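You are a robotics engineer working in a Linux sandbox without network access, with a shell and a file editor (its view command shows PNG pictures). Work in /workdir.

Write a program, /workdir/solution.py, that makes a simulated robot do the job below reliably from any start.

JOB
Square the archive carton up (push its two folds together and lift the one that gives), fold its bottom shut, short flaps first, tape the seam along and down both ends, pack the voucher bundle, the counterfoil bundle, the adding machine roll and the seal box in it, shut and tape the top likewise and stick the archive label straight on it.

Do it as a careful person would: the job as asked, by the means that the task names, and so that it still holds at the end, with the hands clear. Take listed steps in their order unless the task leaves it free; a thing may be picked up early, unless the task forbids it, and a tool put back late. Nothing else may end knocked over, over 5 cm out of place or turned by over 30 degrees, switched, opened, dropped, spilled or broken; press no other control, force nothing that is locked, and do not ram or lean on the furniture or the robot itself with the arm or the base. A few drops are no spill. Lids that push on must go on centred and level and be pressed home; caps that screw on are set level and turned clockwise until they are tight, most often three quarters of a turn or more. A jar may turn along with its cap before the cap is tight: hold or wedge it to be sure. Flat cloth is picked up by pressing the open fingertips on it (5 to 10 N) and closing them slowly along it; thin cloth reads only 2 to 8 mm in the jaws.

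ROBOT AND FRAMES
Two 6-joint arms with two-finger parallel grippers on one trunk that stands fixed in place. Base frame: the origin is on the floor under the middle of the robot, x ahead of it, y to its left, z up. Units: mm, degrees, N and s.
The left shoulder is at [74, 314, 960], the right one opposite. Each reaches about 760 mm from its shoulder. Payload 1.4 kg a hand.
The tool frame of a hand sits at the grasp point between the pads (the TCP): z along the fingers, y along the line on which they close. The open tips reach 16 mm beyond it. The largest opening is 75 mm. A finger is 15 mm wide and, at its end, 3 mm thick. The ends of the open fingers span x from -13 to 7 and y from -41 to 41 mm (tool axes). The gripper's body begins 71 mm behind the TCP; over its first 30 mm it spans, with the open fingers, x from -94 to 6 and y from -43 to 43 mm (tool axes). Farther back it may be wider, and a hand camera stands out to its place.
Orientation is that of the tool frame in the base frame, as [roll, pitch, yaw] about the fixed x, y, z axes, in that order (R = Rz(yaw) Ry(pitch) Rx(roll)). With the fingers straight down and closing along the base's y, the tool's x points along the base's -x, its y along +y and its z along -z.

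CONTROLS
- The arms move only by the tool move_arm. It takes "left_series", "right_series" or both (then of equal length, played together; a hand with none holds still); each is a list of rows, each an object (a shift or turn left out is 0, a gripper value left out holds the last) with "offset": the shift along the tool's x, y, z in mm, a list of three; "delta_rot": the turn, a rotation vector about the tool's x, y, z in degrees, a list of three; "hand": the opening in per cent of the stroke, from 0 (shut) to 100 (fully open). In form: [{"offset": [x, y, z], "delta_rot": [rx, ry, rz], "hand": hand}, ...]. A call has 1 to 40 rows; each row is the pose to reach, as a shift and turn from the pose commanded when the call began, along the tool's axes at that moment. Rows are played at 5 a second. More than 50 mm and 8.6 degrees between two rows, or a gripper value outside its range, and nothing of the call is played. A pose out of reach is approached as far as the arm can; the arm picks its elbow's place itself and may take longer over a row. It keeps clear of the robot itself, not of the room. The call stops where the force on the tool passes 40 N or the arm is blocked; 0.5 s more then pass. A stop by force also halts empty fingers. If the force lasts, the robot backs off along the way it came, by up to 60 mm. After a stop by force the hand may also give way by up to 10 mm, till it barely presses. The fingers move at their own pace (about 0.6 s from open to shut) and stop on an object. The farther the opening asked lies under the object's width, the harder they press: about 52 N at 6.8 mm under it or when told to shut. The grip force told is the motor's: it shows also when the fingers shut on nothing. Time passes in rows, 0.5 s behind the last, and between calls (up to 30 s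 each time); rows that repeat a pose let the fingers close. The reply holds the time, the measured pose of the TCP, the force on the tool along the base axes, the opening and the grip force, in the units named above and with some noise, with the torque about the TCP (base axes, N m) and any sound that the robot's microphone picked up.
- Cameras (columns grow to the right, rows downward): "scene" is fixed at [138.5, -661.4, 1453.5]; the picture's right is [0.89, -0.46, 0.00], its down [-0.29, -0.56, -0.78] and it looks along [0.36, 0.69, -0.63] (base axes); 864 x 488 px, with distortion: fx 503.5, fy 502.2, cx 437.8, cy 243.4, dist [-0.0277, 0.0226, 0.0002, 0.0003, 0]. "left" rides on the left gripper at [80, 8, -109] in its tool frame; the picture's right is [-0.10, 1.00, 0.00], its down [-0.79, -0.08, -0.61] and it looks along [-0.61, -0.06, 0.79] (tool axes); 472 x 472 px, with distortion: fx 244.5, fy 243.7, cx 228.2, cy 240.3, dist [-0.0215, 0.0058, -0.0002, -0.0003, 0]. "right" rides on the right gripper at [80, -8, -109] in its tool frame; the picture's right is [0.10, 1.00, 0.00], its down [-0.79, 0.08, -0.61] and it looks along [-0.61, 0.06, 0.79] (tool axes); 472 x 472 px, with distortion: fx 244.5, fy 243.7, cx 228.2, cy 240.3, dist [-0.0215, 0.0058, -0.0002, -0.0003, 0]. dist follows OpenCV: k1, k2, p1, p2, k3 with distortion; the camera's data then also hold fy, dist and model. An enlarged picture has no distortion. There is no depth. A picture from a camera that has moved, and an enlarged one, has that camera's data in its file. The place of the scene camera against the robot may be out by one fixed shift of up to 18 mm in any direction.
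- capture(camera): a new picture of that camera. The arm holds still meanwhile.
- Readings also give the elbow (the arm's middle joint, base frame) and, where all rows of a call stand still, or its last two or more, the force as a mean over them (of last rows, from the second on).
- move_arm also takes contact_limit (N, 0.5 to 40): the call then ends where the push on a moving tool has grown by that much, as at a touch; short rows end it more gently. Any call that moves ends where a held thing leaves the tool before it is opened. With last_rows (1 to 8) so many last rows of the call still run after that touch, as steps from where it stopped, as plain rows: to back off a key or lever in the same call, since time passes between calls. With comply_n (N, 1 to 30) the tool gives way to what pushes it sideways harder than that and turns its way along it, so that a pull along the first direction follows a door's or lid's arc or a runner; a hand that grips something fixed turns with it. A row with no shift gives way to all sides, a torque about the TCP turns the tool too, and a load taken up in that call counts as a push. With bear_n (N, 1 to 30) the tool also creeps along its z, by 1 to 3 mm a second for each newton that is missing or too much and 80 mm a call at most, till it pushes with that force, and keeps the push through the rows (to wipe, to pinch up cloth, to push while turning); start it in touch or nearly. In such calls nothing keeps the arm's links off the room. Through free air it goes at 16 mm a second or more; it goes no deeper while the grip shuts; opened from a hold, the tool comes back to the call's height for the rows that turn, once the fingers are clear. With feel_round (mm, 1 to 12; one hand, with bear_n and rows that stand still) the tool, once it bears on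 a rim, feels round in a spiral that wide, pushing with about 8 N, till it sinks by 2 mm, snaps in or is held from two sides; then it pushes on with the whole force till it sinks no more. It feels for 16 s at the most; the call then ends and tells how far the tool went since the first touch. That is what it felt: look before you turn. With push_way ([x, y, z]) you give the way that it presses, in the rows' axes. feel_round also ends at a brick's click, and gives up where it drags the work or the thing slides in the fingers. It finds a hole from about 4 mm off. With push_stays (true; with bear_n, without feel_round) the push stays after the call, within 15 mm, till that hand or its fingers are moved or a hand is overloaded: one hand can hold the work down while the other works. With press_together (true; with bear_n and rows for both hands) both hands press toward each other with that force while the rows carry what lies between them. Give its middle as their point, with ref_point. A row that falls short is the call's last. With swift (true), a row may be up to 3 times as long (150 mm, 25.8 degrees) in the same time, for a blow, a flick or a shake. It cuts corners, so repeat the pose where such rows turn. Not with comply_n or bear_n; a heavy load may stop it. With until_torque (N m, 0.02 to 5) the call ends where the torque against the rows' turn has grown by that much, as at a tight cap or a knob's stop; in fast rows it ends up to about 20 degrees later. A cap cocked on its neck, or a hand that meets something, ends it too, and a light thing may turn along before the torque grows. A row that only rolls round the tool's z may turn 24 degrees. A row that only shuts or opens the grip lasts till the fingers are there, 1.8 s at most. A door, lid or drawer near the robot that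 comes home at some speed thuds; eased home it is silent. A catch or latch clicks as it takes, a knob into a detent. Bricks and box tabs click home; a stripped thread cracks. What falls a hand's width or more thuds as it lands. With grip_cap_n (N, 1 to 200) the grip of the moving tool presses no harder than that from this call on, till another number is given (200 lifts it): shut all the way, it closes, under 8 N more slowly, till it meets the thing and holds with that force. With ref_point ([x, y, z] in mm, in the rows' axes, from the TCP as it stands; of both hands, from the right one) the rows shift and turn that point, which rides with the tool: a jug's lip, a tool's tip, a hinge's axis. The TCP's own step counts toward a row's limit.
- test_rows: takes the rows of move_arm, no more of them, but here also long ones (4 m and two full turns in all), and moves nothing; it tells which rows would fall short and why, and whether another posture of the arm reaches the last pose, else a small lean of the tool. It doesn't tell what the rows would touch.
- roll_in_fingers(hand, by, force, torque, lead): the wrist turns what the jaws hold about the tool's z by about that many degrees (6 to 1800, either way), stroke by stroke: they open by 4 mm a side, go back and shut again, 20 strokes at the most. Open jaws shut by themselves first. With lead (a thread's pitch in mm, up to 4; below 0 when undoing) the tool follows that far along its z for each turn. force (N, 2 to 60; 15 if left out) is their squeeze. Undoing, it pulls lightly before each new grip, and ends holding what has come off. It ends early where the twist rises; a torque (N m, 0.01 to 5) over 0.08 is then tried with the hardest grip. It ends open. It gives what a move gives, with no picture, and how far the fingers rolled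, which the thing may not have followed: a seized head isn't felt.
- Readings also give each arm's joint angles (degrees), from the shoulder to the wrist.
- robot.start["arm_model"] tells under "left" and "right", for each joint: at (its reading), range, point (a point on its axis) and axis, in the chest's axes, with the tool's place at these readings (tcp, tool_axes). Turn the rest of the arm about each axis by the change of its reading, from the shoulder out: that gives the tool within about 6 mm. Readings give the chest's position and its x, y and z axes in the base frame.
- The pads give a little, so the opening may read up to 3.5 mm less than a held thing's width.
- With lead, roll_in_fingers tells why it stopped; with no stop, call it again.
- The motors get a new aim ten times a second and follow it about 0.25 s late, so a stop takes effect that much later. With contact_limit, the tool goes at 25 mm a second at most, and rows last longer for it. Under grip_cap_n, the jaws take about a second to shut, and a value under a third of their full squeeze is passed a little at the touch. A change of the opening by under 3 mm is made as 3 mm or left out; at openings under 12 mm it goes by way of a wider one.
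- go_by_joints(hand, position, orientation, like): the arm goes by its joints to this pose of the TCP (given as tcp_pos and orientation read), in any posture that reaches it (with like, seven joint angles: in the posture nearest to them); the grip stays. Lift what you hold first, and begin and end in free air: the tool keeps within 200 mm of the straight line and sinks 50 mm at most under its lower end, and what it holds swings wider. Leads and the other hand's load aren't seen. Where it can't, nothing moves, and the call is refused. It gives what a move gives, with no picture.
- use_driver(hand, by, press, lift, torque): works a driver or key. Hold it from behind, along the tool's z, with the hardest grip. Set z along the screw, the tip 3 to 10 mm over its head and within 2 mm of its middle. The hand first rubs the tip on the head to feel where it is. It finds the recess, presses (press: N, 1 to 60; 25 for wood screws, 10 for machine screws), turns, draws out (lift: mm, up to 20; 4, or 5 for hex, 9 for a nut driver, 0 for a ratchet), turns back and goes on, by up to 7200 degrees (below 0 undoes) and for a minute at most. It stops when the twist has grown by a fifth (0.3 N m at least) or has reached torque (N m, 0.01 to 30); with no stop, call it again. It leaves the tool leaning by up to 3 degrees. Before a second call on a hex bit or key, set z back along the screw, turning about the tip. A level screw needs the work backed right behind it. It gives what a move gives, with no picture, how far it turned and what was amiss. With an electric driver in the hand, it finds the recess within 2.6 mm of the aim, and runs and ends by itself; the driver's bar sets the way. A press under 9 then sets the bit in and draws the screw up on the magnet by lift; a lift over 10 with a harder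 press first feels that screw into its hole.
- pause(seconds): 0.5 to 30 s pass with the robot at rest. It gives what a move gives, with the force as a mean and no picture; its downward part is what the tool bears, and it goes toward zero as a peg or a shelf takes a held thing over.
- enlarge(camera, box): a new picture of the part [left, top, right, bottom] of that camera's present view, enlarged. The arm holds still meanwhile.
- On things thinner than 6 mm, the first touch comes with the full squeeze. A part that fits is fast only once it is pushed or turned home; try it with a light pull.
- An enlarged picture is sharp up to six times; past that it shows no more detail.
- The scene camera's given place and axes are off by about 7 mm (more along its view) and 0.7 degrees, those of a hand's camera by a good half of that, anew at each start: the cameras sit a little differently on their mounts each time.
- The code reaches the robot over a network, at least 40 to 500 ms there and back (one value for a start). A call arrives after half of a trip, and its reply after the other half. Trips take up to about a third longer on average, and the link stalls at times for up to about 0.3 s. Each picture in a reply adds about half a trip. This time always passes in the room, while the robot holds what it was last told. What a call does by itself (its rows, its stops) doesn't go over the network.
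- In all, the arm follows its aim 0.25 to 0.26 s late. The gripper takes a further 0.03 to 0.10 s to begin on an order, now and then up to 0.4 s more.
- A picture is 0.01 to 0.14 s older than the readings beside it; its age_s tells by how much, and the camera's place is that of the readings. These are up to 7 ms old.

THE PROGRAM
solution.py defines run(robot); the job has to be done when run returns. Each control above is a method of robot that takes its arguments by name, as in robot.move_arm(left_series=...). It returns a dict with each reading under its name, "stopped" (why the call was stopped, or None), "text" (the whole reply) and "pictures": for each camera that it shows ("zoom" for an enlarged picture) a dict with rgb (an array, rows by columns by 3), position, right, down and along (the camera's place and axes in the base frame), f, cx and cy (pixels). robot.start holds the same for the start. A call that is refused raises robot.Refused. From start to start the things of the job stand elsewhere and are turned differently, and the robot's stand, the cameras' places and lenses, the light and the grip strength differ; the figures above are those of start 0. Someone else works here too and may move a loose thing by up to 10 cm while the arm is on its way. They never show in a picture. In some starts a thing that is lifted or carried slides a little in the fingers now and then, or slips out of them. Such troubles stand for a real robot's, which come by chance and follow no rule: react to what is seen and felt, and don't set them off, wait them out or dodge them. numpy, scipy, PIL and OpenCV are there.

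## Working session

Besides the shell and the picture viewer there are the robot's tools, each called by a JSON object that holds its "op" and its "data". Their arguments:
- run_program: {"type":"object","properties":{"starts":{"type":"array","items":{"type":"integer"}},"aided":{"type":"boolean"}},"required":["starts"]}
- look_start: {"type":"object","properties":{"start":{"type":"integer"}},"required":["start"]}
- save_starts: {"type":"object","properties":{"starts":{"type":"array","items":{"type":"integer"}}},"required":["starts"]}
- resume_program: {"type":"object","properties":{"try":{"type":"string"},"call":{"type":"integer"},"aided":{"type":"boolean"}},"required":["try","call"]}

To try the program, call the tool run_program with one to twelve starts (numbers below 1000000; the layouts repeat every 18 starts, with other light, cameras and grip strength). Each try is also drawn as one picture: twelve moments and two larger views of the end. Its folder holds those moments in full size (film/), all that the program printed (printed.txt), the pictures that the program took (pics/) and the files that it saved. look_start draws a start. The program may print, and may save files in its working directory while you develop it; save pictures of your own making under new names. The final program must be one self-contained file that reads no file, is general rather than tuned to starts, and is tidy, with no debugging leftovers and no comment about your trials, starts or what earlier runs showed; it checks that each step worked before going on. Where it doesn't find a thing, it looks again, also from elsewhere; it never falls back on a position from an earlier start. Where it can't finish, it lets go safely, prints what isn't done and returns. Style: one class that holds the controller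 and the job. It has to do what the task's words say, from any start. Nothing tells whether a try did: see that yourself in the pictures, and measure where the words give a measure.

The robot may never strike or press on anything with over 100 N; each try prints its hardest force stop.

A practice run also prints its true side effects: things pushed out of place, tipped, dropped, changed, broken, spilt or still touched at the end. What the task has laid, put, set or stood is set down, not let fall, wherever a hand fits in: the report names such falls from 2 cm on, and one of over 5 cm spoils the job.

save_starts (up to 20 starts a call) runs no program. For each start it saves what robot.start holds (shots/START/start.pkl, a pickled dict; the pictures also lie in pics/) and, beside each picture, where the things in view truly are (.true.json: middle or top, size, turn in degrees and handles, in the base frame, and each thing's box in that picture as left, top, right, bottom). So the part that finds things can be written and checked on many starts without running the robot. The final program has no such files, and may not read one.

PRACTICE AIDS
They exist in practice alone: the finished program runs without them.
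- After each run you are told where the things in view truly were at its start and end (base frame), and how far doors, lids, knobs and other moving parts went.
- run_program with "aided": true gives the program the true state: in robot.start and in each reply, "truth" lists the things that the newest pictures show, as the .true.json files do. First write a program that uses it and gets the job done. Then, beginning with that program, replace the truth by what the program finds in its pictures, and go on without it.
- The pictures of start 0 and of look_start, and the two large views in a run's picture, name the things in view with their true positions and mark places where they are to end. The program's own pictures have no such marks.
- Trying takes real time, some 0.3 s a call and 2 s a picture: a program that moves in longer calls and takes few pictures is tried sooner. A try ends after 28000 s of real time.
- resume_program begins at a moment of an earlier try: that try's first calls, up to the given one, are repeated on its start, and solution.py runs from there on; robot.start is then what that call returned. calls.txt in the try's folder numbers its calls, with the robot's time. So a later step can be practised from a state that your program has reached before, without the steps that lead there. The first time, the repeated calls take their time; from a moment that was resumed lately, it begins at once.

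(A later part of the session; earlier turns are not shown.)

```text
truly, parts that move: archive carton front bottom flap turns from 90 (shut) to 0 (open) degrees: 0 at the start, 0 to 90.3 on the way, 90.2 at the end; archive carton left bottom flap turns from 90 (shut) to 0 (open) degrees: 0 at the start, 0 to 161.1 on the way, 90 at the end; archive carton back bottom flap turns from 90 (shut) to 0 (open) degrees: 0 at the start, -7 to 90.3 on the way, 90.3 at the end; archive carton right bottom flap turns from 90 (shut) to 0 (open) degrees: -0 at the start, -0 to 160.8 on the way, 90 at the end; archive carton left wall turns from 90 (shut) to 0 (open) degrees: 2 at the start, 2 to 135 on the way, 87.4 at the end; archive carton back wall turns from 90 (shut) to 0 (open) degrees: 178 at the start, 45 to 178 on the way, 92.6 at the end; archive carton right wall turns from 90 (shut) to 0 (open) degrees: 2 at the start, 2 to 135 on the way, 87.4 at the end; archive carton left top flap turns from 90 (shut) to 0 (open) degrees: 0 at the start, 0 to 0 on the way, -0 at the end
Trouble: the fingers landed on the voucher bundle
Trouble: the fingers landed on the voucher bundle
Trouble: the fingers landed on the voucher bundle
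FAIL in pack RuntimeError('the fingers landed on the voucher bundle')

start 190: the program ran to its end; ended at 796 s after 456 calls; force stops 0; side effects: none; picture: runs/099_start190/film.png
truly, at the start (base frame, mm): archive carton middle [453.0, 31.0, 752.0], turned -98.0 degrees; voucher bundle middle [382.0, 305.0, 776.0], turned -89.0 degrees; archive carton inside top [413.0, 37.0, 828.0], turned -98.0 degrees; counterfoil bundle middle [580.0, 308.0, 774.0], turned -89.0 degrees; adding machine roll middle [480.0, 350.0, 781.0], turned -89.0 degrees; seal box middle [482.0, 262.0, 777.0], turned -89.0 degrees; archive label middle [394.0, -400.0, 837.0], turned -90.0 degrees; archive carton back bottom flap middle [348.0, -105.0, 761.0], turned to 0.0 degrees (shut 90.0, open 0.0); archive carton right bottom flap middle [346.0, -141.0, 754.0], turned to -0.0 degrees (shut 90.0, open 0.0); archive carton front bottom flap middle [370.0, 43.0, 752.0], turned to 0.0 degrees (shut 90.0, open 0.0); archive carton back wall middle [431.0, -117.0, 761.0], turned to 178.0 degrees (shut 90.0, open 0.0); archive carton left bottom flap middle [379.0, 77.0, 758.0], turned to 0.0 degrees (shut 90.0, open 0.0); archive carton right wall middle [425.0, -152.0, 754.0], turned to 2.0 degrees (shut 90.0, open 0.0); archive carton left wall middle [458.0, 66.0, 758.0], turned to 2.0 degrees (shut 90.0, open 0.0); archive carton back top flap middle [514.0, -130.0, 761.0], turned to 0.0 degrees (shut 90.0, open 0.0); archive carton right top flap middle [505.0, -164.0, 754.0], turned to -0.0 degrees (shut 90.0, open 0.0)
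truly, at the end (base frame, mm): archive carton middle [533.0, -33.0, 797.0], turned -92.0 degrees; archive label middle [488.0, -33.0, 846.0], turned 0.0 degrees; label feeder middle [422.0, -400.0, 799.0], turned -89.0 degrees; goods board middle [484.0, 306.0, 764.0], turned -89.0 degrees; tape board middle [477.0, -470.0, 764.0], turned -90.0 degrees; red tape gun middle [539.0, -477.0, 791.0], turned -91.0 degrees; archive carton right wall middle [453.0, -146.0, 797.0], turned to 87.4 degrees (shut 90.0, open 0.0); archive carton right top flap middle [452.0, -108.0, 839.0], turned to 89.9 degrees (shut 90.0, open 0.0); archive carton left wall middle [458.0, 77.0, 797.0], turned to 87.4 degrees (shut 90.0, open 0.0); archive carton back top flap middle [417.0, -37.0, 843.0], turned to 90.2 degrees (shut 90.0, open 0.0); archive carton left top flap middle [459.0, 39.0, 839.0], turned to 89.9 degrees (shut 90.0, open 0.0); archive carton back wall middle [379.0, -36.0, 797.0], turned to 92.6 degrees (shut 90.0, open 0.0); archive carton front top flap middle [494.0, -32.0, 843.0], turned to 90.2 degrees (shut 90.0, open 0.0); archive carton back bottom flap middle [417.0, -37.0, 752.0], turned to 90.0 degrees (shut 90.0, open 0.0)
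truly, parts that move: archive carton back bottom flap turns from 90 (shut) to 0 (open) degrees: 0 at the start, -7.6 to 90.3 on the way, 90 at the end; archive carton right bottom flap turns from 90 (shut) to 0 (open) degrees: -0 at the start, -0 to 159.5 on the way, 89.7 at the end; archive carton front bottom flap turns from 90 (shut) to 0 (open) degrees: 0 at the start, 0 to 90.4 on the way, 90 at the end; archive carton back wall turns from 90 (shut) to 0 (open) degrees: 178 at the start, 45 to 178 on the way, 92.6 at the end; archive carton left bottom flap turns from 90 (shut) to 0 (open) degrees: 0 at the start, 0 to 162.6 on the way, 89.7 at the end; archive carton right wall turns from 90 (shut) to 0 (open) degrees: 2 at the start, 2 to 135 on the way, 87.4 at the end; archive carton left wall turns from 90 (shut) to 0 (open) degrees: 2 at the start, 2 to 135 on the way, 87.4 at the end; archive carton back top flap turns from 90 (shut) to 0 (open) degrees: 0 at the start, 0 to 90.3 on the way, 90.2 at the end

start 191: the program ran to its end; ended at 901 s after 471 calls; force stops 0; side effects: none; picture: runs/099_start191/film.png
truly, at the start (base frame, mm): archive carton middle [474.0, 48.0, 752.0], turned -84.0 degrees; voucher bundle middle [412.0, 263.0, 776.0], turned -82.0 degrees; archive carton inside top [435.0, 44.0, 828.0], turned -84.0 degrees; counterfoil bundle middle [608.0, 289.0, 774.0], turned -82.0 degrees; adding machine roll middle [504.0, 320.0, 781.0], turned -82.0 degrees; seal box middle [516.0, 233.0, 777.0], turned -82.0 degrees; archive label middle [394.0, -375.0, 837.0], turned -90.0 degrees; archive carton back bottom flap middle [407.0, -110.0, 761.0], turned to 0.0 degrees (shut 90.0, open 0.0); archive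 carton front bottom flap middle [391.0, 39.0, 752.0], turned to 0.0 degrees (shut 90.0, open 0.0); archive carton left bottom flap middle [391.0, 74.0, 758.0], turned to 0.0 degrees (shut 90.0, open 0.0); archive carton right bottom flap middle [415.0, -144.0, 754.0], turned to -0.0 degrees (shut 90.0, open 0.0); archive carton back wall middle [490.0, -101.0, 761.0], turned to 178.0 degrees (shut 90.0, open 0.0); archive carton left wall middle [470.0, 83.0, 758.0], turned to 2.0 degrees (shut 90.0, open 0.0); archive carton right wall middle [494.0, -136.0, 754.0], turned to 2.0 degrees (shut 90.0, open 0.0); archive carton back top flap middle [574.0, -92.0, 761.0], turned to 0.0 degrees (shut 90.0, open 0.0); archive carton front top flap middle [557.0, 57.0, 752.0], turned to 0.0 degrees (shut 90.0, open 0.0)
truly, at the end (base frame, mm): archive carton middle [524.0, -32.0, 797.0], turned -93.0 degrees; archive label middle [480.0, -31.0, 845.0], turned -2.0 degrees; label feeder middle [421.0, -375.0, 799.0], turned -90.0 degrees; tape board middle [477.0, -445.0, 764.0], turned -90.0 degrees; red tape gun middle [542.0, -450.0, 791.0], turned -90.0 degrees; goods board middle [513.0, 277.0, 764.0], turned -82.0 degrees; archive carton right wall middle [442.0, -143.0, 797.0], turned to 87.4 degrees (shut 90.0, open 0.0); archive carton right top flap middle [443.0, -105.0, 839.0], turned to 90.0 degrees (shut 90.0, open 0.0); archive carton left wall middle [453.0, 80.0, 797.0], turned to 87.4 degrees (shut 90.0, open 0.0); archive carton back top flap middle [409.0, -33.0, 843.0], turned to 90.2 degrees (shut 90.0, open 0.0); archive carton left top flap middle [453.0, 42.0, 839.0], turned to 89.9 degrees (shut 90.0, open 0.0); archive carton back wall middle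 [371.0, -31.0, 797.0], turned to 92.6 degrees (shut 90.0, open 0.0); archive carton front top flap middle [486.0, -30.0, 843.0], turned to 90.3 degrees (shut 90.0, open 0.0); archive carton back bottom flap middle [409.0, -33.0, 752.0], turned to 90.0 degrees (shut 90.0, open 0.0)
truly, parts that move: archive carton back bottom flap turns from 90 (shut) to 0 (open) degrees: 0 at the start, -6.8 to 90.4 on the way, 90 at the end; archive carton front bottom flap turns from 90 (shut) to 0 (open) degrees: 0 at the start, 0 to 90.4 on the way, 90 at the end; archive carton left bottom flap turns from 90 (shut) to 0 (open) degrees: 0 at the start, 0 to 162.5 on the way, 89.7 at the end; archive carton right bottom flap turns from 90 (shut) to 0 (open) degrees: -0 at the start, -0 to 161.3 on the way, 89.7 at the end; archive carton back wall turns from 90 (shut) to 0 (open) degrees: 178 at the start, 45 to 178 on the way, 92.6 at the end; archive carton left wall turns from 90 (shut) to 0 (open) degrees: 2 at the start, 2 to 135 on the way, 87.4 at the end; archive carton right wall turns from 90 (shut) to 0 (open) degrees: 2 at the start, 2 to 135 on the way, 87.4 at the end; archive carton back top flap turns from 90 (shut) to 0 (open) degrees: 0 at the start, 0 to 90.3 on the way, 90.2 at the end

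start 192: the program ran to its end; ended at 906 s after 445 calls; force stops 0; side effects: none; picture: runs/099_start192/film.png
truly, at the start (base frame, mm): archive carton middle [480.0, -10.0, 752.0], turned -90.0 degrees; voucher bundle middle [424.0, 220.0, 776.0], turned -89.0 degrees; archive carton inside top [440.0, -10.0, 828.0], turned -90.0 degrees; counterfoil bundle middle [622.0, 222.0, 774.0], turned -89.0 degrees; adding machine roll middle [523.0, 265.0, 781.0], turned -89.0 degrees; seal box middle [523.0, 177.0, 777.0], turned -89.0 degrees; archive label middle [413.0, -400.0, 837.0], turned -90.0 degrees; archive carton back bottom flap middle [396.0, -160.0, 761.0], turned to 0.0 degrees (shut 90.0, open 0.0); archive carton front bottom flap middle [396.0, -10.0, 752.0], turned to 0.0 degrees (shut 90.0, open 0.0); archive carton right bottom flap middle [400.0, -195.0, 754.0], turned to -0.0 degrees (shut 90.0, open 0.0); archive carton left bottom flap middle [400.0, 25.0, 758.0], turned to 0.0 degrees (shut 90.0, open 0.0); archive carton back wall middle [480.0, -160.0, 761.0], turned to 178.0 degrees (shut 90.0, open 0.0); archive carton right wall middle [480.0, -195.0, 754.0], turned to 2.0 degrees (shut 90.0, open 0.0); archive carton left wall middle [480.0, 25.0, 758.0], turned to 2.0 degrees (shut 90.0, open 0.0); archive carton back top flap middle [564.0, -160.0, 761.0], turned to 0.0 degrees (shut 90.0, open 0.0); archive carton right top flap middle [560.0, -195.0, 754.0], turned to -0.0 degrees (shut 90.0, open 0.0)
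truly, at the end (base frame, mm): archive carton middle [519.0, -32.0, 797.0], turned -92.0 degrees; archive label middle [478.0, -32.0, 845.0], turned -1.0 degrees; label feeder middle [439.0, -400.0, 799.0], turned -90.0 degrees; tape board middle [495.0, -470.0, 764.0], turned -90.0 degrees; archive carton right wall middle [440.0, -145.0, 797.0], turned to 87.4 degrees (shut 90.0, open 0.0); red tape gun middle [559.0, -477.0, 791.0], turned -90.0 degrees; archive carton right top flap middle [439.0, -107.0, 839.0], turned to 90.0 degrees (shut 90.0, open 0.0); goods board middle [526.0, 221.0, 764.0], turned -89.0 degrees; archive carton left wall middle [445.0, 79.0, 797.0], turned to 87.4 degrees (shut 90.0, open 0.0); archive carton back top flap middle [404.0, -35.0, 843.0], turned to 90.2 degrees (shut 90.0, open 0.0); archive carton left top flap middle [446.0, 41.0, 839.0], turned to 89.9 degrees (shut 90.0, open 0.0); archive carton back wall middle [366.0, -34.0, 797.0], turned to 92.6 degrees (shut 90.0, open 0.0); archive carton front top flap middle [481.0, -31.0, 843.0], turned to 90.3 degrees (shut 90.0, open 0.0); archive carton back bottom flap middle [404.0, -35.0, 752.0], turned to 90.0 degrees (shut 90.0, open 0.0)
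truly, parts that move: archive carton back bottom flap turns from 90 (shut) to 0 (open) degrees: 0 at the start, -6.8 to 90.4 on the way, 90 at the end; archive carton front bottom flap turns from 90 (shut) to 0 (open) degrees: 0 at the start, -1.5 to 90.4 on the way, 90 at the end; archive carton right bottom flap turns from 90 (shut) to 0 (open) degrees: -0 at the start, -0 to 162.2 on the way, 89.7 at the end; archive carton left bottom flap turns from 90 (shut) to 0 (open) degrees: 0 at the start, 0 to 162.9 on the way, 89.7 at the end; archive carton back wall turns from 90 (shut) to 0 (open) degrees: 178 at the start, 45 to 178 on the way, 92.6 at the end; archive carton right wall turns from 90 (shut) to 0 (open) degrees: 2 at the start, 2 to 135 on the way, 87.4 at the end; archive carton left wall turns from 90 (shut) to 0 (open) degrees: 2 at the start, 2 to 135 on the way, 87.4 at the end; archive carton back top flap turns from 90 (shut) to 0 (open) degrees: 0 at the start, 0 to 90.3 on the way, 90.2 at the end

start 193: the program ran to its end; ended at 874 s after 460 calls; force stops 0; side effects: none; picture: runs/099_start193/film.png
truly, at the start (base frame, mm): archive carton middle [393.0, -46.0, 752.0], turned -77.0 degrees; voucher bundle middle [373.0, 224.0, 776.0], turned -99.0 degrees; archive carton inside top [354.0, -55.0, 828.0], turned -77.0 degrees; counterfoil bundle middle [568.0, 192.0, 774.0], turned -99.0 degrees; adding machine roll middle [477.0, 251.0, 781.0], turned -99.0 degrees; seal box middle [463.0, 165.0, 777.0], turned -99.0 degrees; archive label middle [359.0, -476.0, 837.0], turned -92.0 degrees; archive carton back bottom flap middle [343.0, -211.0, 761.0], turned to 0.0 degrees (shut 90.0, open 0.0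); archive carton front bottom flap middle [311.0, -65.0, 752.0], turned to 0.0 degrees (shut 90.0, open 0.0); archive carton left bottom flap middle [307.0, -30.0, 758.0], turned to 0.0 degrees (shut 90.0, open 0.0); archive carton back wall middle [425.0, -193.0, 761.0], turned to 178.0 degrees (shut 90.0, open 0.0); archive carton left wall middle [385.0, -12.0, 758.0], turned to 2.0 degrees (shut 90.0, open 0.0); archive carton back top flap middle [507.0, -175.0, 761.0], turned to 0.0 degrees (shut 90.0, open 0.0); archive carton front top flap middle [475.0, -28.0, 752.0], turned to 0.0 degrees (shut 90.0, open 0.0); archive carton left top flap middle [463.0, 5.0, 758.0], turned to 0.0 degrees (shut 90.0, open 0.0); stationery drawer middle [414.0, -100.0, 637.0], slid to 0.0 (shut 0.0, open 270.0)
truly, at the end (base frame, mm): archive carton middle [519.0, -45.0, 797.0], turned -93.0 degrees; archive label middle [479.0, -47.0, 846.0], turned -3.0 degrees; label feeder middle [386.0, -477.0, 799.0], turned -92.0 degrees; tape board middle [439.0, -548.0, 764.0], turned -92.0 degrees; archive carton right wall middle [437.0, -156.0, 797.0], turned to 87.5 degrees (shut 90.0, open 0.0); goods board middle [473.0, 207.0, 764.0], turned -99.0 degrees; archive carton right top flap middle [437.0, -117.0, 839.0], turned to 90.1 degrees (shut 90.0, open 0.0); red tape gun middle [502.0, -559.0, 791.0], turned -92.0 degrees; archive carton back top flap middle [404.0, -45.0, 843.0], turned to 90.2 degrees (shut 90.0, open 0.0); archive carton left wall middle [448.0, 68.0, 797.0], turned to 87.5 degrees (shut 90.0, open 0.0); archive carton back wall middle [366.0, -43.0, 797.0], turned to 92.5 degrees (shut 90.0, open 0.0); archive carton front top flap middle [481.0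, -43.0, 843.0], turned to 90.3 degrees (shut 90.0, open 0.0); archive carton left top flap middle [448.0, 30.0, 839.0], turned to 90.0 degrees (shut 90.0, open 0.0); stationery drawer middle [414.0, -100.0, 637.0], slid to 0.0 (shut 0.0, open 270.0); carton leaflet middle [714.0, -155.0, 883.0], turned -92.0 degrees; index card middle [710.0, 220.0, 751.0], turned -87.0 degrees
truly, parts that move: archive carton back bottom flap turns from 90 (shut) to 0 (open) degrees: 0 at the start, -6.3 to 90.4 on the way, 90 at the end; archive carton front bottom flap turns from 90 (shut) to 0 (open) degrees: 0 at the start, -1.5 to 90.4 on the way, 90 at the end; archive carton left bottom flap turns from 90 (shut) to 0 (open) degrees: 0 at the start, 0 to 161.1 on the way, 89.7 at the end; archive carton back wall turns from 90 (shut) to 0 (open) degrees: 178 at the start, 45 to 178 on the way, 92.5 at the end; archive carton left wall turns from 90 (shut) to 0 (open) degrees: 2 at the start, 2 to 135 on the way, 87.5 at the end; archive carton back top flap turns from 90 (shut) to 0 (open) degrees: 0 at the start, 0 to 90.3 on the way, 90.2 at the end; archive carton front top flap turns from 90 (shut) to 0 (open) degrees: 0 at the start, -6.8 to 90.3 on the way, 90.3 at the end; archive carton left top flap turns from 90 (shut) to 0 (open) degrees: 0 at the start, 0 to 103.9 on the way, 90 at the end

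start 194: the program ran to its end; ended at 1072 s after 485 calls; force stops 0; side effects: none; picture: runs/099_start194/film.png
truly, at the start (base frame, mm): archive carton middle [392.0, -55.0, 752.0], turned -88.0 degrees; voucher bundle middle [399.0, 183.0, 776.0], turned -90.0 degrees; archive carton inside top [352.0, -56.0, 828.0], turned -88.0 degrees; counterfoil bundle middle [597.0, 183.0, 774.0], turned -90.0 degrees; adding machine roll middle [497.0, 227.0, 781.0], turned -90.0 degrees; seal box middle [498.0, 139.0, 777.0], turned -90.0 degrees; archive label middle [346.0, -442.0, 837.0], turned -90.0 degrees; label feeder middle [372.0, -442.0, 799.0], turned -90.0 degrees; tape board middle [428.0, -512.0, 764.0], turned -90.0 degrees; red tape gun middle [492.0, -514.0, 791.0], turned -90.0 degrees; archive carton right bottom flap middle [320.0, -243.0, 754.0], turned to -0.0 degrees (shut 90.0, open 0.0); archive carton back bottom flap middle [314.0, -208.0, 761.0], turned to 0.0 degrees (shut 90.0, open 0.0); archive carton right wall middle [400.0, -240.0, 754.0], turned to 2.0 degrees (shut 90.0, open 0.0); archive carton back wall middle [398.0, -204.0, 761.0], turned to 178.0 degrees (shut 90.0, open 0.0); archive carton back top flap middle [482.0, -201.0, 761.0], turned to 0.0 degrees (shut 90.0, open 0.0); goods board middle [501.0, 183.0, 764.0], turned -90.0 degrees
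truly, at the end (base frame, mm): archive carton middle [521.0, -48.0, 797.0], turned -92.0 degrees; archive label middle [476.0, -47.0, 845.0], turned -2.0 degrees; label feeder middle [372.0, -442.0, 799.0], turned -90.0 degrees; tape board middle [428.0, -512.0, 764.0], turned -90.0 degrees; red tape gun middle [487.0, -521.0, 791.0], turned -90.0 degrees; archive carton right wall middle [439.0, -159.0, 797.0], turned to 87.5 degrees (shut 90.0, open 0.0); archive carton right top flap middle [440.0, -121.0, 839.0], turned to 89.8 degrees (shut 90.0, open 0.0); goods board middle [501.0, 183.0, 764.0], turned -90.0 degrees; archive carton back top flap middle [406.0, -49.0, 843.0], turned to 90.1 degrees (shut 90.0, open 0.0); archive carton left wall middle [449.0, 64.0, 797.0], turned to 87.5 degrees (shut 90.0, open 0.0); archive carton back wall middle [367.0, -48.0, 797.0], turned to 92.5 degrees (shut 90.0, open 0.0); archive carton front top flap middle [483.0, -46.0, 843.0], turned to 90.1 degrees (shut 90.0, open 0.0); archive carton left top flap middle [449.0, 26.0, 839.0], turned to 89.8 degrees (shut 90.0, open 0.0); carton leaflet middle [703.0, -187.0, 883.0], turned -90.0 degrees; stationery drawer middle [414.0, -100.0, 637.0], slid to 0.0 (shut 0.0, open 270.0); index card middle [710.0, 220.0, 751.0], turned -87.0 degrees
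truly, parts that move: archive carton right bottom flap turns from 90 (shut) to 0 (open) degrees: -0 at the start, -0 to 157.4 on the way, 89.7 at the end; archive carton back bottom flap turns from 90 (shut) to 0 (open) degrees: 0 at the start, -7.6 to 90.3 on the way, 90 at the end; archive carton right wall turns from 90 (shut) to 0 (open) degrees: 2 at the start, 2 to 91.1 on the way, 87.5 at the end; archive carton back wall turns from 90 (shut) to 0 (open) degrees: 178 at the start, 45 to 178 on the way, 92.5 at the end; archive carton back top flap turns from 90 (shut) to 0 (open) degrees: 0 at the start, -0.5 to 90.3 on the way, 90.1 at the end; archive carton front bottom flap turns from 90 (shut) to 0 (open) degrees: 0 at the start, -3.9 to 90.4 on the way, 90 at the end; archive carton left bottom flap turns from 90 (shut) to 0 (open) degrees: 0 at the start, 0 to 162 on the way, 89.7 at the end; archive carton left wall turns from 90 (shut) to 0 (open) degrees: 2 at the start, 2 to 135 on the way, 87.5 at the end
Trouble: the fingers landed on the voucher bundle
Trouble: the fingers landed on the voucher bundle

start 195: the program ran to its end; ended at 905 s after 484 calls; force stops 0; side effects: none; picture: runs/099_start195/film.png
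truly, at the start (base frame, mm): archive carton middle [500.0, 95.0, 752.0], turned -71.0 degrees; voucher bundle middle [469.0, 326.0, 776.0], turned -93.0 degrees; archive carton inside top [462.0, 82.0, 828.0], turned -71.0 degrees; counterfoil bundle middle [666.0, 316.0, 774.0], turned -93.0 degrees; adding machine roll middle [570.0, 365.0, 781.0], turned -93.0 degrees; seal box middle [565.0, 277.0, 777.0], turned -93.0 degrees; archive label middle [443.0, -292.0, 837.0], turned -91.0 degrees; archive carton front bottom flap middle [421.0, 67.0, 752.0], turned to 0.0 degrees (shut 90.0, open 0.0); archive carton left bottom flap middle [413.0, 102.0, 758.0], turned to 0.0 degrees (shut 90.0, open 0.0); archive carton back bottom flap middle [469.0, -74.0, 761.0], turned to 0.0 degrees (shut 90.0, open 0.0); archive carton left wall middle [488.0, 128.0, 758.0], turned to 2.0 degrees (shut 90.0, open 0.0); archive carton back wall middle [549.0, -47.0, 761.0], turned to 178.0 degrees (shut 90.0, open 0.0); label feeder middle [469.0, -292.0, 799.0], turned -91.0 degrees; archive carton left top flap middle [564.0, 154.0, 758.0], turned to 0.0 degrees (shut 90.0, open 0.0); archive carton front top flap middle [579.0, 122.0, 752.0], turned to 0.0 degrees (shut 90.0, open 0.0); archive carton back top flap middle [628.0, -20.0, 761.0], turned to 0.0 degrees (shut 90.0, open 0.0)
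truly, at the end (base frame, mm): archive carton middle [546.0, -34.0, 797.0], turned -93.0 degrees; archive label middle [503.0, -31.0, 845.0], turned -2.0 degrees; label feeder middle [469.0, -292.0, 799.0], turned -91.0 degrees; tape board middle [524.0, -363.0, 764.0], turned -91.0 degrees; red tape gun middle [592.0, -363.0, 791.0], turned -92.0 degrees; archive carton right wall middle [464.0, -145.0, 797.0], turned to 87.4 degrees (shut 90.0, open 0.0); goods board middle [570.0, 321.0, 764.0], turned -93.0 degrees; archive carton right top flap middle [464.0, -107.0, 839.0], turned to 90.7 degrees (shut 90.0, open 0.0); archive carton left wall middle [474.0, 78.0, 797.0], turned to 87.4 degrees (shut 90.0, open 0.0); archive carton back top flap middle [430.0, -35.0, 843.0], turned to 90.2 degrees (shut 90.0, open 0.0); archive carton left top flap middle [474.0, 40.0, 839.0], turned to 89.9 degrees (shut 90.0, open 0.0); archive carton back wall middle [392.0, -33.0, 797.0], turned to 92.6 degrees (shut 90.0, open 0.0); archive carton front top flap middle [507.0, -32.0, 843.0], turned to 90.3 degrees (shut 90.0, open 0.0)
truly, parts that move: archive carton front bottom flap turns from 90 (shut) to 0 (open) degrees: 0 at the start, 0 to 90.4 on the way, 90 at the end; archive carton left bottom flap turns from 90 (shut) to 0 (open) degrees: 0 at the start, 0 to 162.5 on the way, 89.7 at the end; archive carton back bottom flap turns from 90 (shut) to 0 (open) degrees: 0 at the start, -7.7 to 90.5 on the way, 90 at the end; archive carton left wall turns from 90 (shut) to 0 (open) degrees: 2 at the start, 2 to 135 on the way, 87.4 at the end; archive carton back wall turns from 90 (shut) to 0 (open) degrees: 178 at the start, 45 to 178 on the way, 92.6 at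 the end; archive carton left top flap turns from 90 (shut) to 0 (open) degrees: 0 at the start, -1.5 to 104.6 on the way, 89.9 at the end; archive carton front top flap turns from 90 (shut) to 0 (open) degrees: 0 at the start, -6.7 to 90.3 on the way, 90.3 at the end; archive carton back top flap turns from 90 (shut) to 0 (open) degrees: 0 at the start, -0.6 to 90.3 on the way, 90.2 at the end
```

```bash
cd /workdir; cat dev/lg.sh dev/summ.sh; W=190 bash dev/lg.sh 099_start189 "MARK voucher" | head -80
```

```text
#!/bin/bash
# compact log: lg.sh run [pattern-from]
sed -E 's/ w=[0-9]+\]/]/; s/\.([] ])/\1/g; s/  +/ /g; s/\[ /[/g; s/ (front|back|left|right)[BT]=-?0\??//g' /workdir/runs/$1/log.txt | awk -v p="$2" 'p==""||$0~p{f=1} f' | cut -c1-${W:-170}
#!/bin/bash
# summ.sh RUNPREFIX : troubles, weak tape marks, low scores per start
for d in /workdir/runs/$1_start*; do echo "== ${d##*/} $(tail -1 $d/log.txt | cut -c1-30)"
grep -E "TROUBLE|FAIL" $d/log.txt | sed -E 's/ w=[0-9]+\]/]/; s/RuntimeError: //; s/; the commanded pose is now the measured one//' | cut -c1-190
echo "  guns $(grep -c 'MARK take_gun' $d/log.txt) pauses $(grep -c pause $d/calls.txt) lowscore $(grep -o 'score 0\.[0-9]* [0-9] from' $d/log.txt | awk '{print $2}' | sort | head -3 | tr '\n' ' ') maxd $(grep plough $d/log.txt | grep -oE ' d[0-9]+' | tr -d ' d' | sort -n | tail -1)"
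done
[216 t=421] MARK voucher bundle
[217 t=428] travel hover 8s l p[586 262 852] q[10 64 36 76 92 -99] dq2 r p[339 -374 951] q[-15 10 101 64 90 -0] dq1
[219 t=428] score 0.46 0 from guess [2.7 0.5]
[219 t=428] FOUND voucher bundle 0 [592.8 278.7 762 ] 75.5 err [-2.2 -0.3] -0.5 age 0
[220 t=431] travel hover 3s
[221 t=432] grasp:1301 l p[587 265 833] lag[1 1 -1] F[-5 1 -0] o70 d1
[222 t=433] grasp:1304 l p[588 265 820] lag[-0 0 -1] F[-1 -1 0] o70 d2
[223 t=435] grasp:1304 l p[589 266 804] lag[-0 -0 -17] F[-6 -0 4] o70 d18
[223 t=435] TROUBLE RuntimeError: the fingers landed on the voucher bundle [('pack_good', 78), ('pack_good', 1389), ('take_good', 1357)]
[224 t=436] let_go:1011 l p[589 266 805] lag[-0 -1 -1] F[-1 0 1] o70 d2
[224 t=436] carton [519.0, -28.0, 797.0] -90.0 90 224 backB=90? backT=1? backW=92? frontB=90? frontT=1? leftB=90 leftW=87 rightB=90? rightW=87? white-clipped folder cover=0?
[226 t=439] let_go:1015 l p[578 268 892] lag[1 -2 4] F[-1 -0 -1] o75 d4
[226 t=439] carton [519.0, -28.0, 797.0] -90.0 90 226 backB=90? backT=1? backW=92? frontB=90? frontT=1? leftB=90? leftW=87 rightB=90? rightW=87 white-clipped folder cover=0?
[226 t=439] MARK voucher bundle
[227 t=440] travel hover 1s l p[587 264 854] q[9 63 37 76 92 -98] dq2
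[229 t=440] score 0.47 0 from guess [29.7 0.9]
[229 t=440] FOUND voucher bundle 0 [566.2 292 762 ] 74.7 err [-1.8 -1 ] -0.3 age 0
[230 t=448] travel hover 7s l p[568 304 853] q[-4 64 35 78 92 68] dq0
[232 t=448] score 0.48 0 from guess [1.1 0 ]
[232 t=448] FOUND voucher bundle 0 [565.1 292.3 762 ] 74.7 err [-2.9 -0.7] -0.3 age 0
[233 t=450] travel hover 2s
[234 t=451] grasp:1301 l p[569 304 835] lag[-1 1 -3] F[3 1 0] o70 d3
[235 t=452] grasp:1304 l p[567 305 820] lag[1 0 -1] F[-5 -1 -1] o70 d4
[236 t=454] grasp:1304 l p[569 306 806] lag[-0 0 -19] F[2 1 6] o70 d22
[236 t=454] TROUBLE RuntimeError: the fingers landed on the voucher bundle [('pack_good', 78), ('pack_good', 1389), ('take_good', 1357)]
[237 t=455] let_go:1011 l p[569 306 807] lag[-0 -0 -1] F[3 0 2] o70 d4
[237 t=455] carton [519.0, -28.0, 797.0] -90.0 90 237 backB=90? backT=1? backW=92? frontB=90? frontT=1? leftB=90? leftW=87 rightB=90? rightW=87 white-clipped folder cover=0?
[239 t=458] let_go:1015 l p[558 307 891] lag[-0 -1 6] F[-4 -1 -1] o75 d3
[239 t=458] carton [519.0, -28.0, 797.0] -90.0 90 239 backB=90? backT=1? backW=92? frontB=90? frontT=1? leftB=90? leftW=87 rightB=90? rightW=87 white-clipped folder cover=0?
[239 t=458] MARK voucher bundle
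[240 t=460] travel hover 2s l p[567 307 854] q[-5 64 36 77 92 68] dq1
[242 t=460] score 0.50 0 from guess [1.5 0.5]
[242 t=460] FOUND voucher bundle 0 [565.1 290.8 762 ] 74.1 err [-2.9 -2.2] -0.9 age 0
[243 t=463] travel hover 3s
[244 t=464] grasp:1301 l p[567 305 834] lag[1 -1 -3] F[2 1 0] o70 d3
[245 t=465] grasp:1304 l p[567 304 818] lag[1 -0 1] F[-5 -1 0] o70 d2
[246 t=466] grasp:1304 l p[569 304 806] lag[-0 0 -19] F[-0 1 5] o70 d20
[246 t=466] TROUBLE RuntimeError: the fingers landed on the voucher bundle [('pack_good', 78), ('pack_good', 1389), ('take_good', 1357)]
[247 t=468] let_go:1011 l p[570 302 808] lag[-1 1 -2] F[6 0 1] o70 d3
[247 t=468] carton [519.0, -28.0, 797.0] -90.0 90 247 backB=90? backT=1? backW=92? frontB=90? frontT=1? leftB=90? leftW=87 rightB=90? rightW=87 white-clipped folder cover=0?
[249 t=471] let_go:1015 l p[559 302 894] lag[-1 2 3] F[5 1 1] o75 d3
[249 t=471] carton [519.0, -28.0, 797.0] -90.0 90 249 backB=90? backT=1? backW=92? frontB=90? frontT=1? leftB=90? leftW=87 rightB=90? rightW=87 white-clipped folder cover=0?
[249 t=471] MARK voucher bundle
[250 t=472] travel hover 1s l p[566 303 854] q[-4 64 36 77 92 67] dq1
[252 t=472] score 0.49 0 from guess [0.4 0 ]
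[252 t=472] FOUND voucher bundle 0 [564.7 290.9 762 ] 74.1 err [-3.3 -2.1] -0.9 age 0
[253 t=474] travel hover 2s
[254 t=476] grasp:1301 l p[567 304 832] lag[0 0 0] F[5 1 -0] o70 d1
[255 t=477] grasp:1304 l p[568 305 821] lag[0 -1 -2] F[-4 0 -1] o70 d2
[256 t=478] grasp:1304 l p[570 304 806] lag[-1 1 -19] F[-1 0 5] o70 d21
[256 t=478] FAIL Traceback (most recent call last):
 File "/workdir/dev/wrap.py", line 84, in go
 s.mark(f.__name__); f(); done.append(f.__name__)
 ~^^
 File "/workdir/dev/job.py", line 1395, in pack
 self.persist(self.pack_good, name)
 ~~~~~~~~~~~~^^^^^^^^^^^^^^^^^^^^^^
 File "/workdir/dev/job.py", line 1002, in persist
 action(*arguments)
 ~~~~~~^^^^^^^^^^^^
 File "/workdir/dev/wrap.py", line 78, in pack_good
 def pack_good(s,name): s.mark(name); super().pack_good(name)
 ~~~~~~~~~~~~~~~~~^^^^^^
 File "/workdir/dev/job.py", line 1389, in pack_good
 self.take_good(name)
 ~~~~~~~~~~~~~~^^^^^^
 File "/workdir/dev/job.py", line 1357, in take_good
 self.grasp(name, 'left', tool, (width, height), 18)
 ~~~~~~~~~~^^^^^^^^^^^^^^^^^^^^^^^^^^^^^^^^^^^^^^^^^
 File "/workdir/dev/job.py", line 1306, in grasp
 raise RuntimeError(f'the fingers landed on the {name}')
RuntimeError: the fingers landed on the voucher bundle

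[256 t=478] MARK END
```

```bash
cd /workdir; W=190 bash dev/lg.sh 099_start194 "MARK voucher" | head -60; echo ------; W=190 bash dev/lg.sh 099_start177 "MARK voucher" | head -36
```

```text
[219 t=509] MARK voucher bundle
[220 t=519] travel hover 10s l p[393 173 852] q[28 27 101 50 89 -60] dq0 r p[345 -374 952] q[-15 9 100 65 90 -0] dq1
[222 t=519] score 0.56 0 from guess [30.1 1.2]
[222 t=519] FOUND voucher bundle 0 [422.5 179.2 762 ] -90.3 err [-5.5 4.2] -0.3 age 0
[223 t=522] travel hover 4s l p[421 165 853] q[27 32 92 53 90 -62] dq1
[225 t=522] score 0.55 0 from guess [1.1 0.5]
[225 t=522] FOUND voucher bundle 0 [423.2 179.9 762 ] -89.8 err [-4.8 4.9] 0.2 age 0
[226 t=526] travel hover 4s
[227 t=528] grasp:1301 l p[423 166 834] lag[-0 1 -2] F[1 -0 0] o70 d2
[228 t=529] grasp:1304 l p[423 166 819] lag[0 -0 -0] F[-1 -0 0] o70 d2
[229 t=531] grasp:1304 l p[424 167 804] lag[-1 -0 -17] F[-0 -1 9] o70 d19
[229 t=531] TROUBLE RuntimeError: the fingers landed on the voucher bundle [('pack_good', 78), ('pack_good', 1389), ('take_good', 1357)]
[230 t=532] let_go:1011 l p[425 167 806] lag[-1 -1 -1] F[1 -1 1] o70 d3
[230 t=532] carton [518.0, -47.0, 797.0] -91.0 90 230 backB=90 backT=1 backW=92 frontB=90 frontT=1? leftB=89 leftW=87 manila folder cover=0? rightB=89? rightW=87?
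[232 t=536] let_go:1015 l p[414 168 891] lag[-0 -1 5] F[0 0 -1] o75 d4
[232 t=536] carton [518.0, -47.0, 797.0] -91.0 90 232 backB=90? backT=1 backW=92 frontB=90? frontT=1 leftB=89 leftW=87 manila folder cover=0? rightB=89? rightW=87?
[232 t=536] MARK voucher bundle
[233 t=538] travel hover 2s l p[424 166 854] q[27 32 91 53 90 -61] dq0
[235 t=538] score 0.53 0 from guess [0 0]
[235 t=538] FOUND voucher bundle 0 [423.2 179.9 762 ] -89.8 err [-4.8 4.9] 0.2 age 0
[236 t=542] travel hover 4s
[237 t=543] grasp:1301 l p[424 166 834] lag[-1 0 -2] F[-0 1 0] o70 d2
[238 t=545] grasp:1304 l p[423 166 820] lag[0 0 -1] F[-0 0 0] o70 d3
[239 t=546] grasp:1304 l p[423 167 804] lag[0 -1 -17] F[-2 0 9] o70 d19
[239 t=546] TROUBLE RuntimeError: the fingers landed on the voucher bundle [('pack_good', 78), ('pack_good', 1389), ('take_good', 1357)]
[240 t=548] let_go:1011 l p[424 167 806] lag[-1 -0 -2] F[-1 -0 3] o70 d5
[240 t=548] carton [518.0, -47.0, 797.0] -91.0 90 240 backB=90 backT=1 backW=92 frontB=90 frontT=1? leftB=89 leftW=87 manila folder cover=0? rightB=89? rightW=87?
[242 t=552] let_go:1015 l p[413 169 890] lag[0 -2 6] F[0 0 -1] o75 d4
[242 t=552] carton [518.0, -47.0, 797.0] -91.0 90 242 backB=90? backT=1 backW=92 frontB=90? frontT=1 leftB=89 leftW=87 manila folder cover=0? rightB=89? rightW=87?
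[242 t=552] MARK voucher bundle
[243 t=554] travel hover 2s l p[424 167 853] q[27 32 92 53 90 -62] dq0
[245 t=554] score 0.54 0 from guess [0.5 0.5]
[245 t=554] FOUND voucher bundle 0 [423.6 180.3 762 ] -89.3 err [-4.4 5.3] 0.7 age 0
[246 t=557] travel hover 4s
[247 t=559] grasp:1301 l p[425 166 834] lag[-1 1 -2] F[0 -0 0] o70 d3
[248 t=560] grasp:1304 l p[424 167 820] lag[0 -1 -1] F[0 -1 0] o70 d3
[249 t=562] grasp:1304 l p[423 167 787] lag[1 -0 -0] F[2 0 0] o70 d3
[250 t=563] grasp:1304 l p[423 167 786] lag[1 -0 1] F[-1 1 -0] o70 d2
[252 t=568] take_good:1360 l p[423 167 846] lag[1 -0 6] F[-1 1 -1] o50 d7
[252 t=568] carton [518.0, -47.0, 797.0] -91.0 90 252 backB=90 backT=1 backW=92 frontB=90? frontT=1 leftB=89 leftW=87 manila folder cover=0? rightB=89? rightW=87?
[253 t=572] travel attempt 4s r p[363 -188 1001] q[6 -10 117 42 53 -42] dq0
[255 t=572] score 0.37 0 from guess [4 0.6]
[255 t=572] FOUND carton 0 [441.4 -46 797.3] 1.4 err [-0.6 -0.4] 2.4 age 0
[255 t=572] carton [518.0, -47.0, 797.0] -91.0 90 255 backB=90? backT=1 backW=92 frontB=90? frontT=1 leftB=89 leftW=87 manila folder cover=0? rightB=89? rightW=87
[256 t=578] travel stow 6s l p[455 -47 974] q[48 50 35 71 98 -44] dq0 r p[345 -374 951] q[-15 10 100 65 90 -0] dq0
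[257 t=580] stow:1378 l p[457 -46 946] lag[1 -0 -0] F[4 -4 1] o50 d7
[258 t=583] stow:1378 l p[472 -46 801] lag[-2 -0 -1] F[2 -2 -1] o50 d5
[259 t=584] stow:1378 l p[473 -47 787] lag[-1 1 -1] F[-0 1 -1] o50 d4
[261 t=588] stow:1383 l p[459 -45 943] lag[-1 -1 3] F[1 -2 1] o59 d3
[262 t=592] travel attempt 4s l p[363 101 1000] q[25 -9 117 28 63 -26] dq1 r p[363 -188 1001] q[6 -10 117 42 53 -42] dq0
[265 t=592] score 0.38 0 from guess [4 0.5]
[265 t=592] FOUND carton 0 [442.2 -45.2 797.3] 1.2 err [-1.8 1.8] 1.2 age 0
[265 t=592] carton [520.0, -47.0, 797.0] -90.0 90 265 backB=90? backT=1 backW=92 frontB=90? leftB=89 leftW=87 manila folder cover=0? rightB=89 rightW=87
[265 t=592] MARK counterfoil bundle
[266 t=602] travel hover 10s l p[588 201 850] q[6 64 36 74 89 99] dq1 r p[346 -375 951] q[-15 10 100 65 90 -0] dq0
[268 t=602] score 0.51 0 from guess [4.5 0 ]
[268 t=602] FOUND counterfoil bundle 0 [592.3 186.5 762 ] -89.1 err [-4.7 2.5] 0.9 age 0
[269 t=606] travel hover 4s
[270 t=608] grasp:1301 l p[591 197 830] lag[-1 1 -2] F[-2 0 -0] o64 d2
[271 t=610] grasp:1304 l p[591 199 818] lag[-0 -1 -3] F[-1 -1 -0] o64 d4
------
[229 t=424] MARK voucher bundle
[230 t=435] travel hover 11s l p[462 338 855] q[-11 36 87 55 90 78] dq1 r p[337 -370 953] q[-15 10 100 65 90 0] dq0
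[232 t=435] score 0.35 0 from guess [1.7 0.5]
[232 t=435] FOUND voucher bundle 0 [461.4 329 762 ] 87.1 err [-7.6 3 ] 0.1 age 0
[233 t=437] travel hover 2s
[234 t=438] grasp:1301 l p[462 342 835] lag[0 1 -3] F[0 -0 0] o70 d4
[235 t=439] grasp:1304 l p[462 343 820] lag[0 0 -1] F[1 0 0] o70 d4
[236 t=440] grasp:1304 l p[463 344 807] lag[-1 -1 -20] F[-2 1 10] o69 d24
[236 t=440] TROUBLE RuntimeError: the fingers landed on the voucher bundle [('pack_good', 78), ('pack_good', 1389), ('take_good', 1357)]
[237 t=442] let_go:1011 l p[463 344 807] lag[1 -0 -1] F[-2 -0 1] o70 d5
[237 t=442] carton [540.0, -33.0, 797.0] -90.0 90 237 backB=90? backT=1 backW=92? frontB=90? frontT=1? leftB=90 leftW=87 rightB=90? rightW=87
[239 t=445] let_go:1015 l p[452 344 892] lag[1 1 6] F[2 0 -1] o75 d3
[239 t=445] carton [540.0, -33.0, 797.0] -90.0 90 239 backB=90? backT=1 backW=92 frontB=90? frontT=1? leftB=90 leftW=87 rightB=90 rightW=87
[239 t=445] MARK voucher bundle
[240 t=446] travel hover 1s l p[463 344 854] q[-12 36 86 55 90 78] dq1
[242 t=446] score 0.43 0 from guess [32.8 0.2]
[242 t=446] FOUND voucher bundle 0 [488.2 310.2 762 ] 86.9 err [-5.8 0.2] -0.1 age 0
[243 t=448] travel hover 2s l p[489 325 854] q[-9 41 78 59 90 80] dq0
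[245 t=448] score 0.39 0 from guess [1.1 0.5]
[245 t=448] FOUND voucher bundle 0 [487.5 311 762 ] 86.4 err [-6.5 1 ] -0.6 age 0
[246 t=450] travel hover 2s
[247 t=451] grasp:1301 l p[489 326 835] lag[-1 -1 -3] F[-2 1 0] o70 d3
[248 t=452] grasp:1304 l p[488 326 818] lag[1 -1 1] F[-1 -0 1] o70 d2
[249 t=454] grasp:1304 l p[489 327 788] lag[-1 -2 -1] F[-2 0 1] o70 d5
[250 t=455] grasp:1304 l p[490 323 788] lag[-1 2 -1] F[-1 -0 0] o70 d4
[252 t=458] take_good:1360 l p[487 322 845] lag[2 3 7] F[0 -0 -2] o50 d7
[252 t=458] carton [540.0, -33.0, 797.0] -90.0 90 252 backB=90? backT=1 backW=92? frontB=90? frontT=1? leftB=90 leftW=87 rightB=90? rightW=87
[253 t=463] travel attempt 4s r p[380 -180 1000] q[8 -7 115 37 53 -50] dq1
[255 t=463] score 0.37 0 from guess [8.5 0.1]
[255 t=463] FOUND carton 0 [456 -27.8 797.3] -0.2 err [-8 5.2] -0.2 age 0
[255 t=463] carton [540.0, -33.0, 797.0] -90.0 90 255 backB=90 backT=1 backW=92 frontB=90? frontT=1 leftB=90? leftW=87 rightB=90? rightW=87
[257 t=475] travel stow 12s l p[472 -40 977] q[46 52 34 70 98 -47] dq1 r p[337 -370 953] q[-15 10 100 65 90 0] dq0
[258 t=476] stow:1378 l p[473 -39 948] lag[1 -1 -2] F[1 -2 -0] o50 d4
[259 t=478] stow:1378 l p[486 -42 797] lag[-1 1 4] F[0 -1 -1] o50 d6
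[260 t=480] stow:1378 l p[487 -41 788] lag[2 1 -2] F[0 -2 0] o50 d6
[262 t=482] stow:1383 l p[474 -36 944] lag[-1 -3 2] F[-3 4 -2] o59 d2
```

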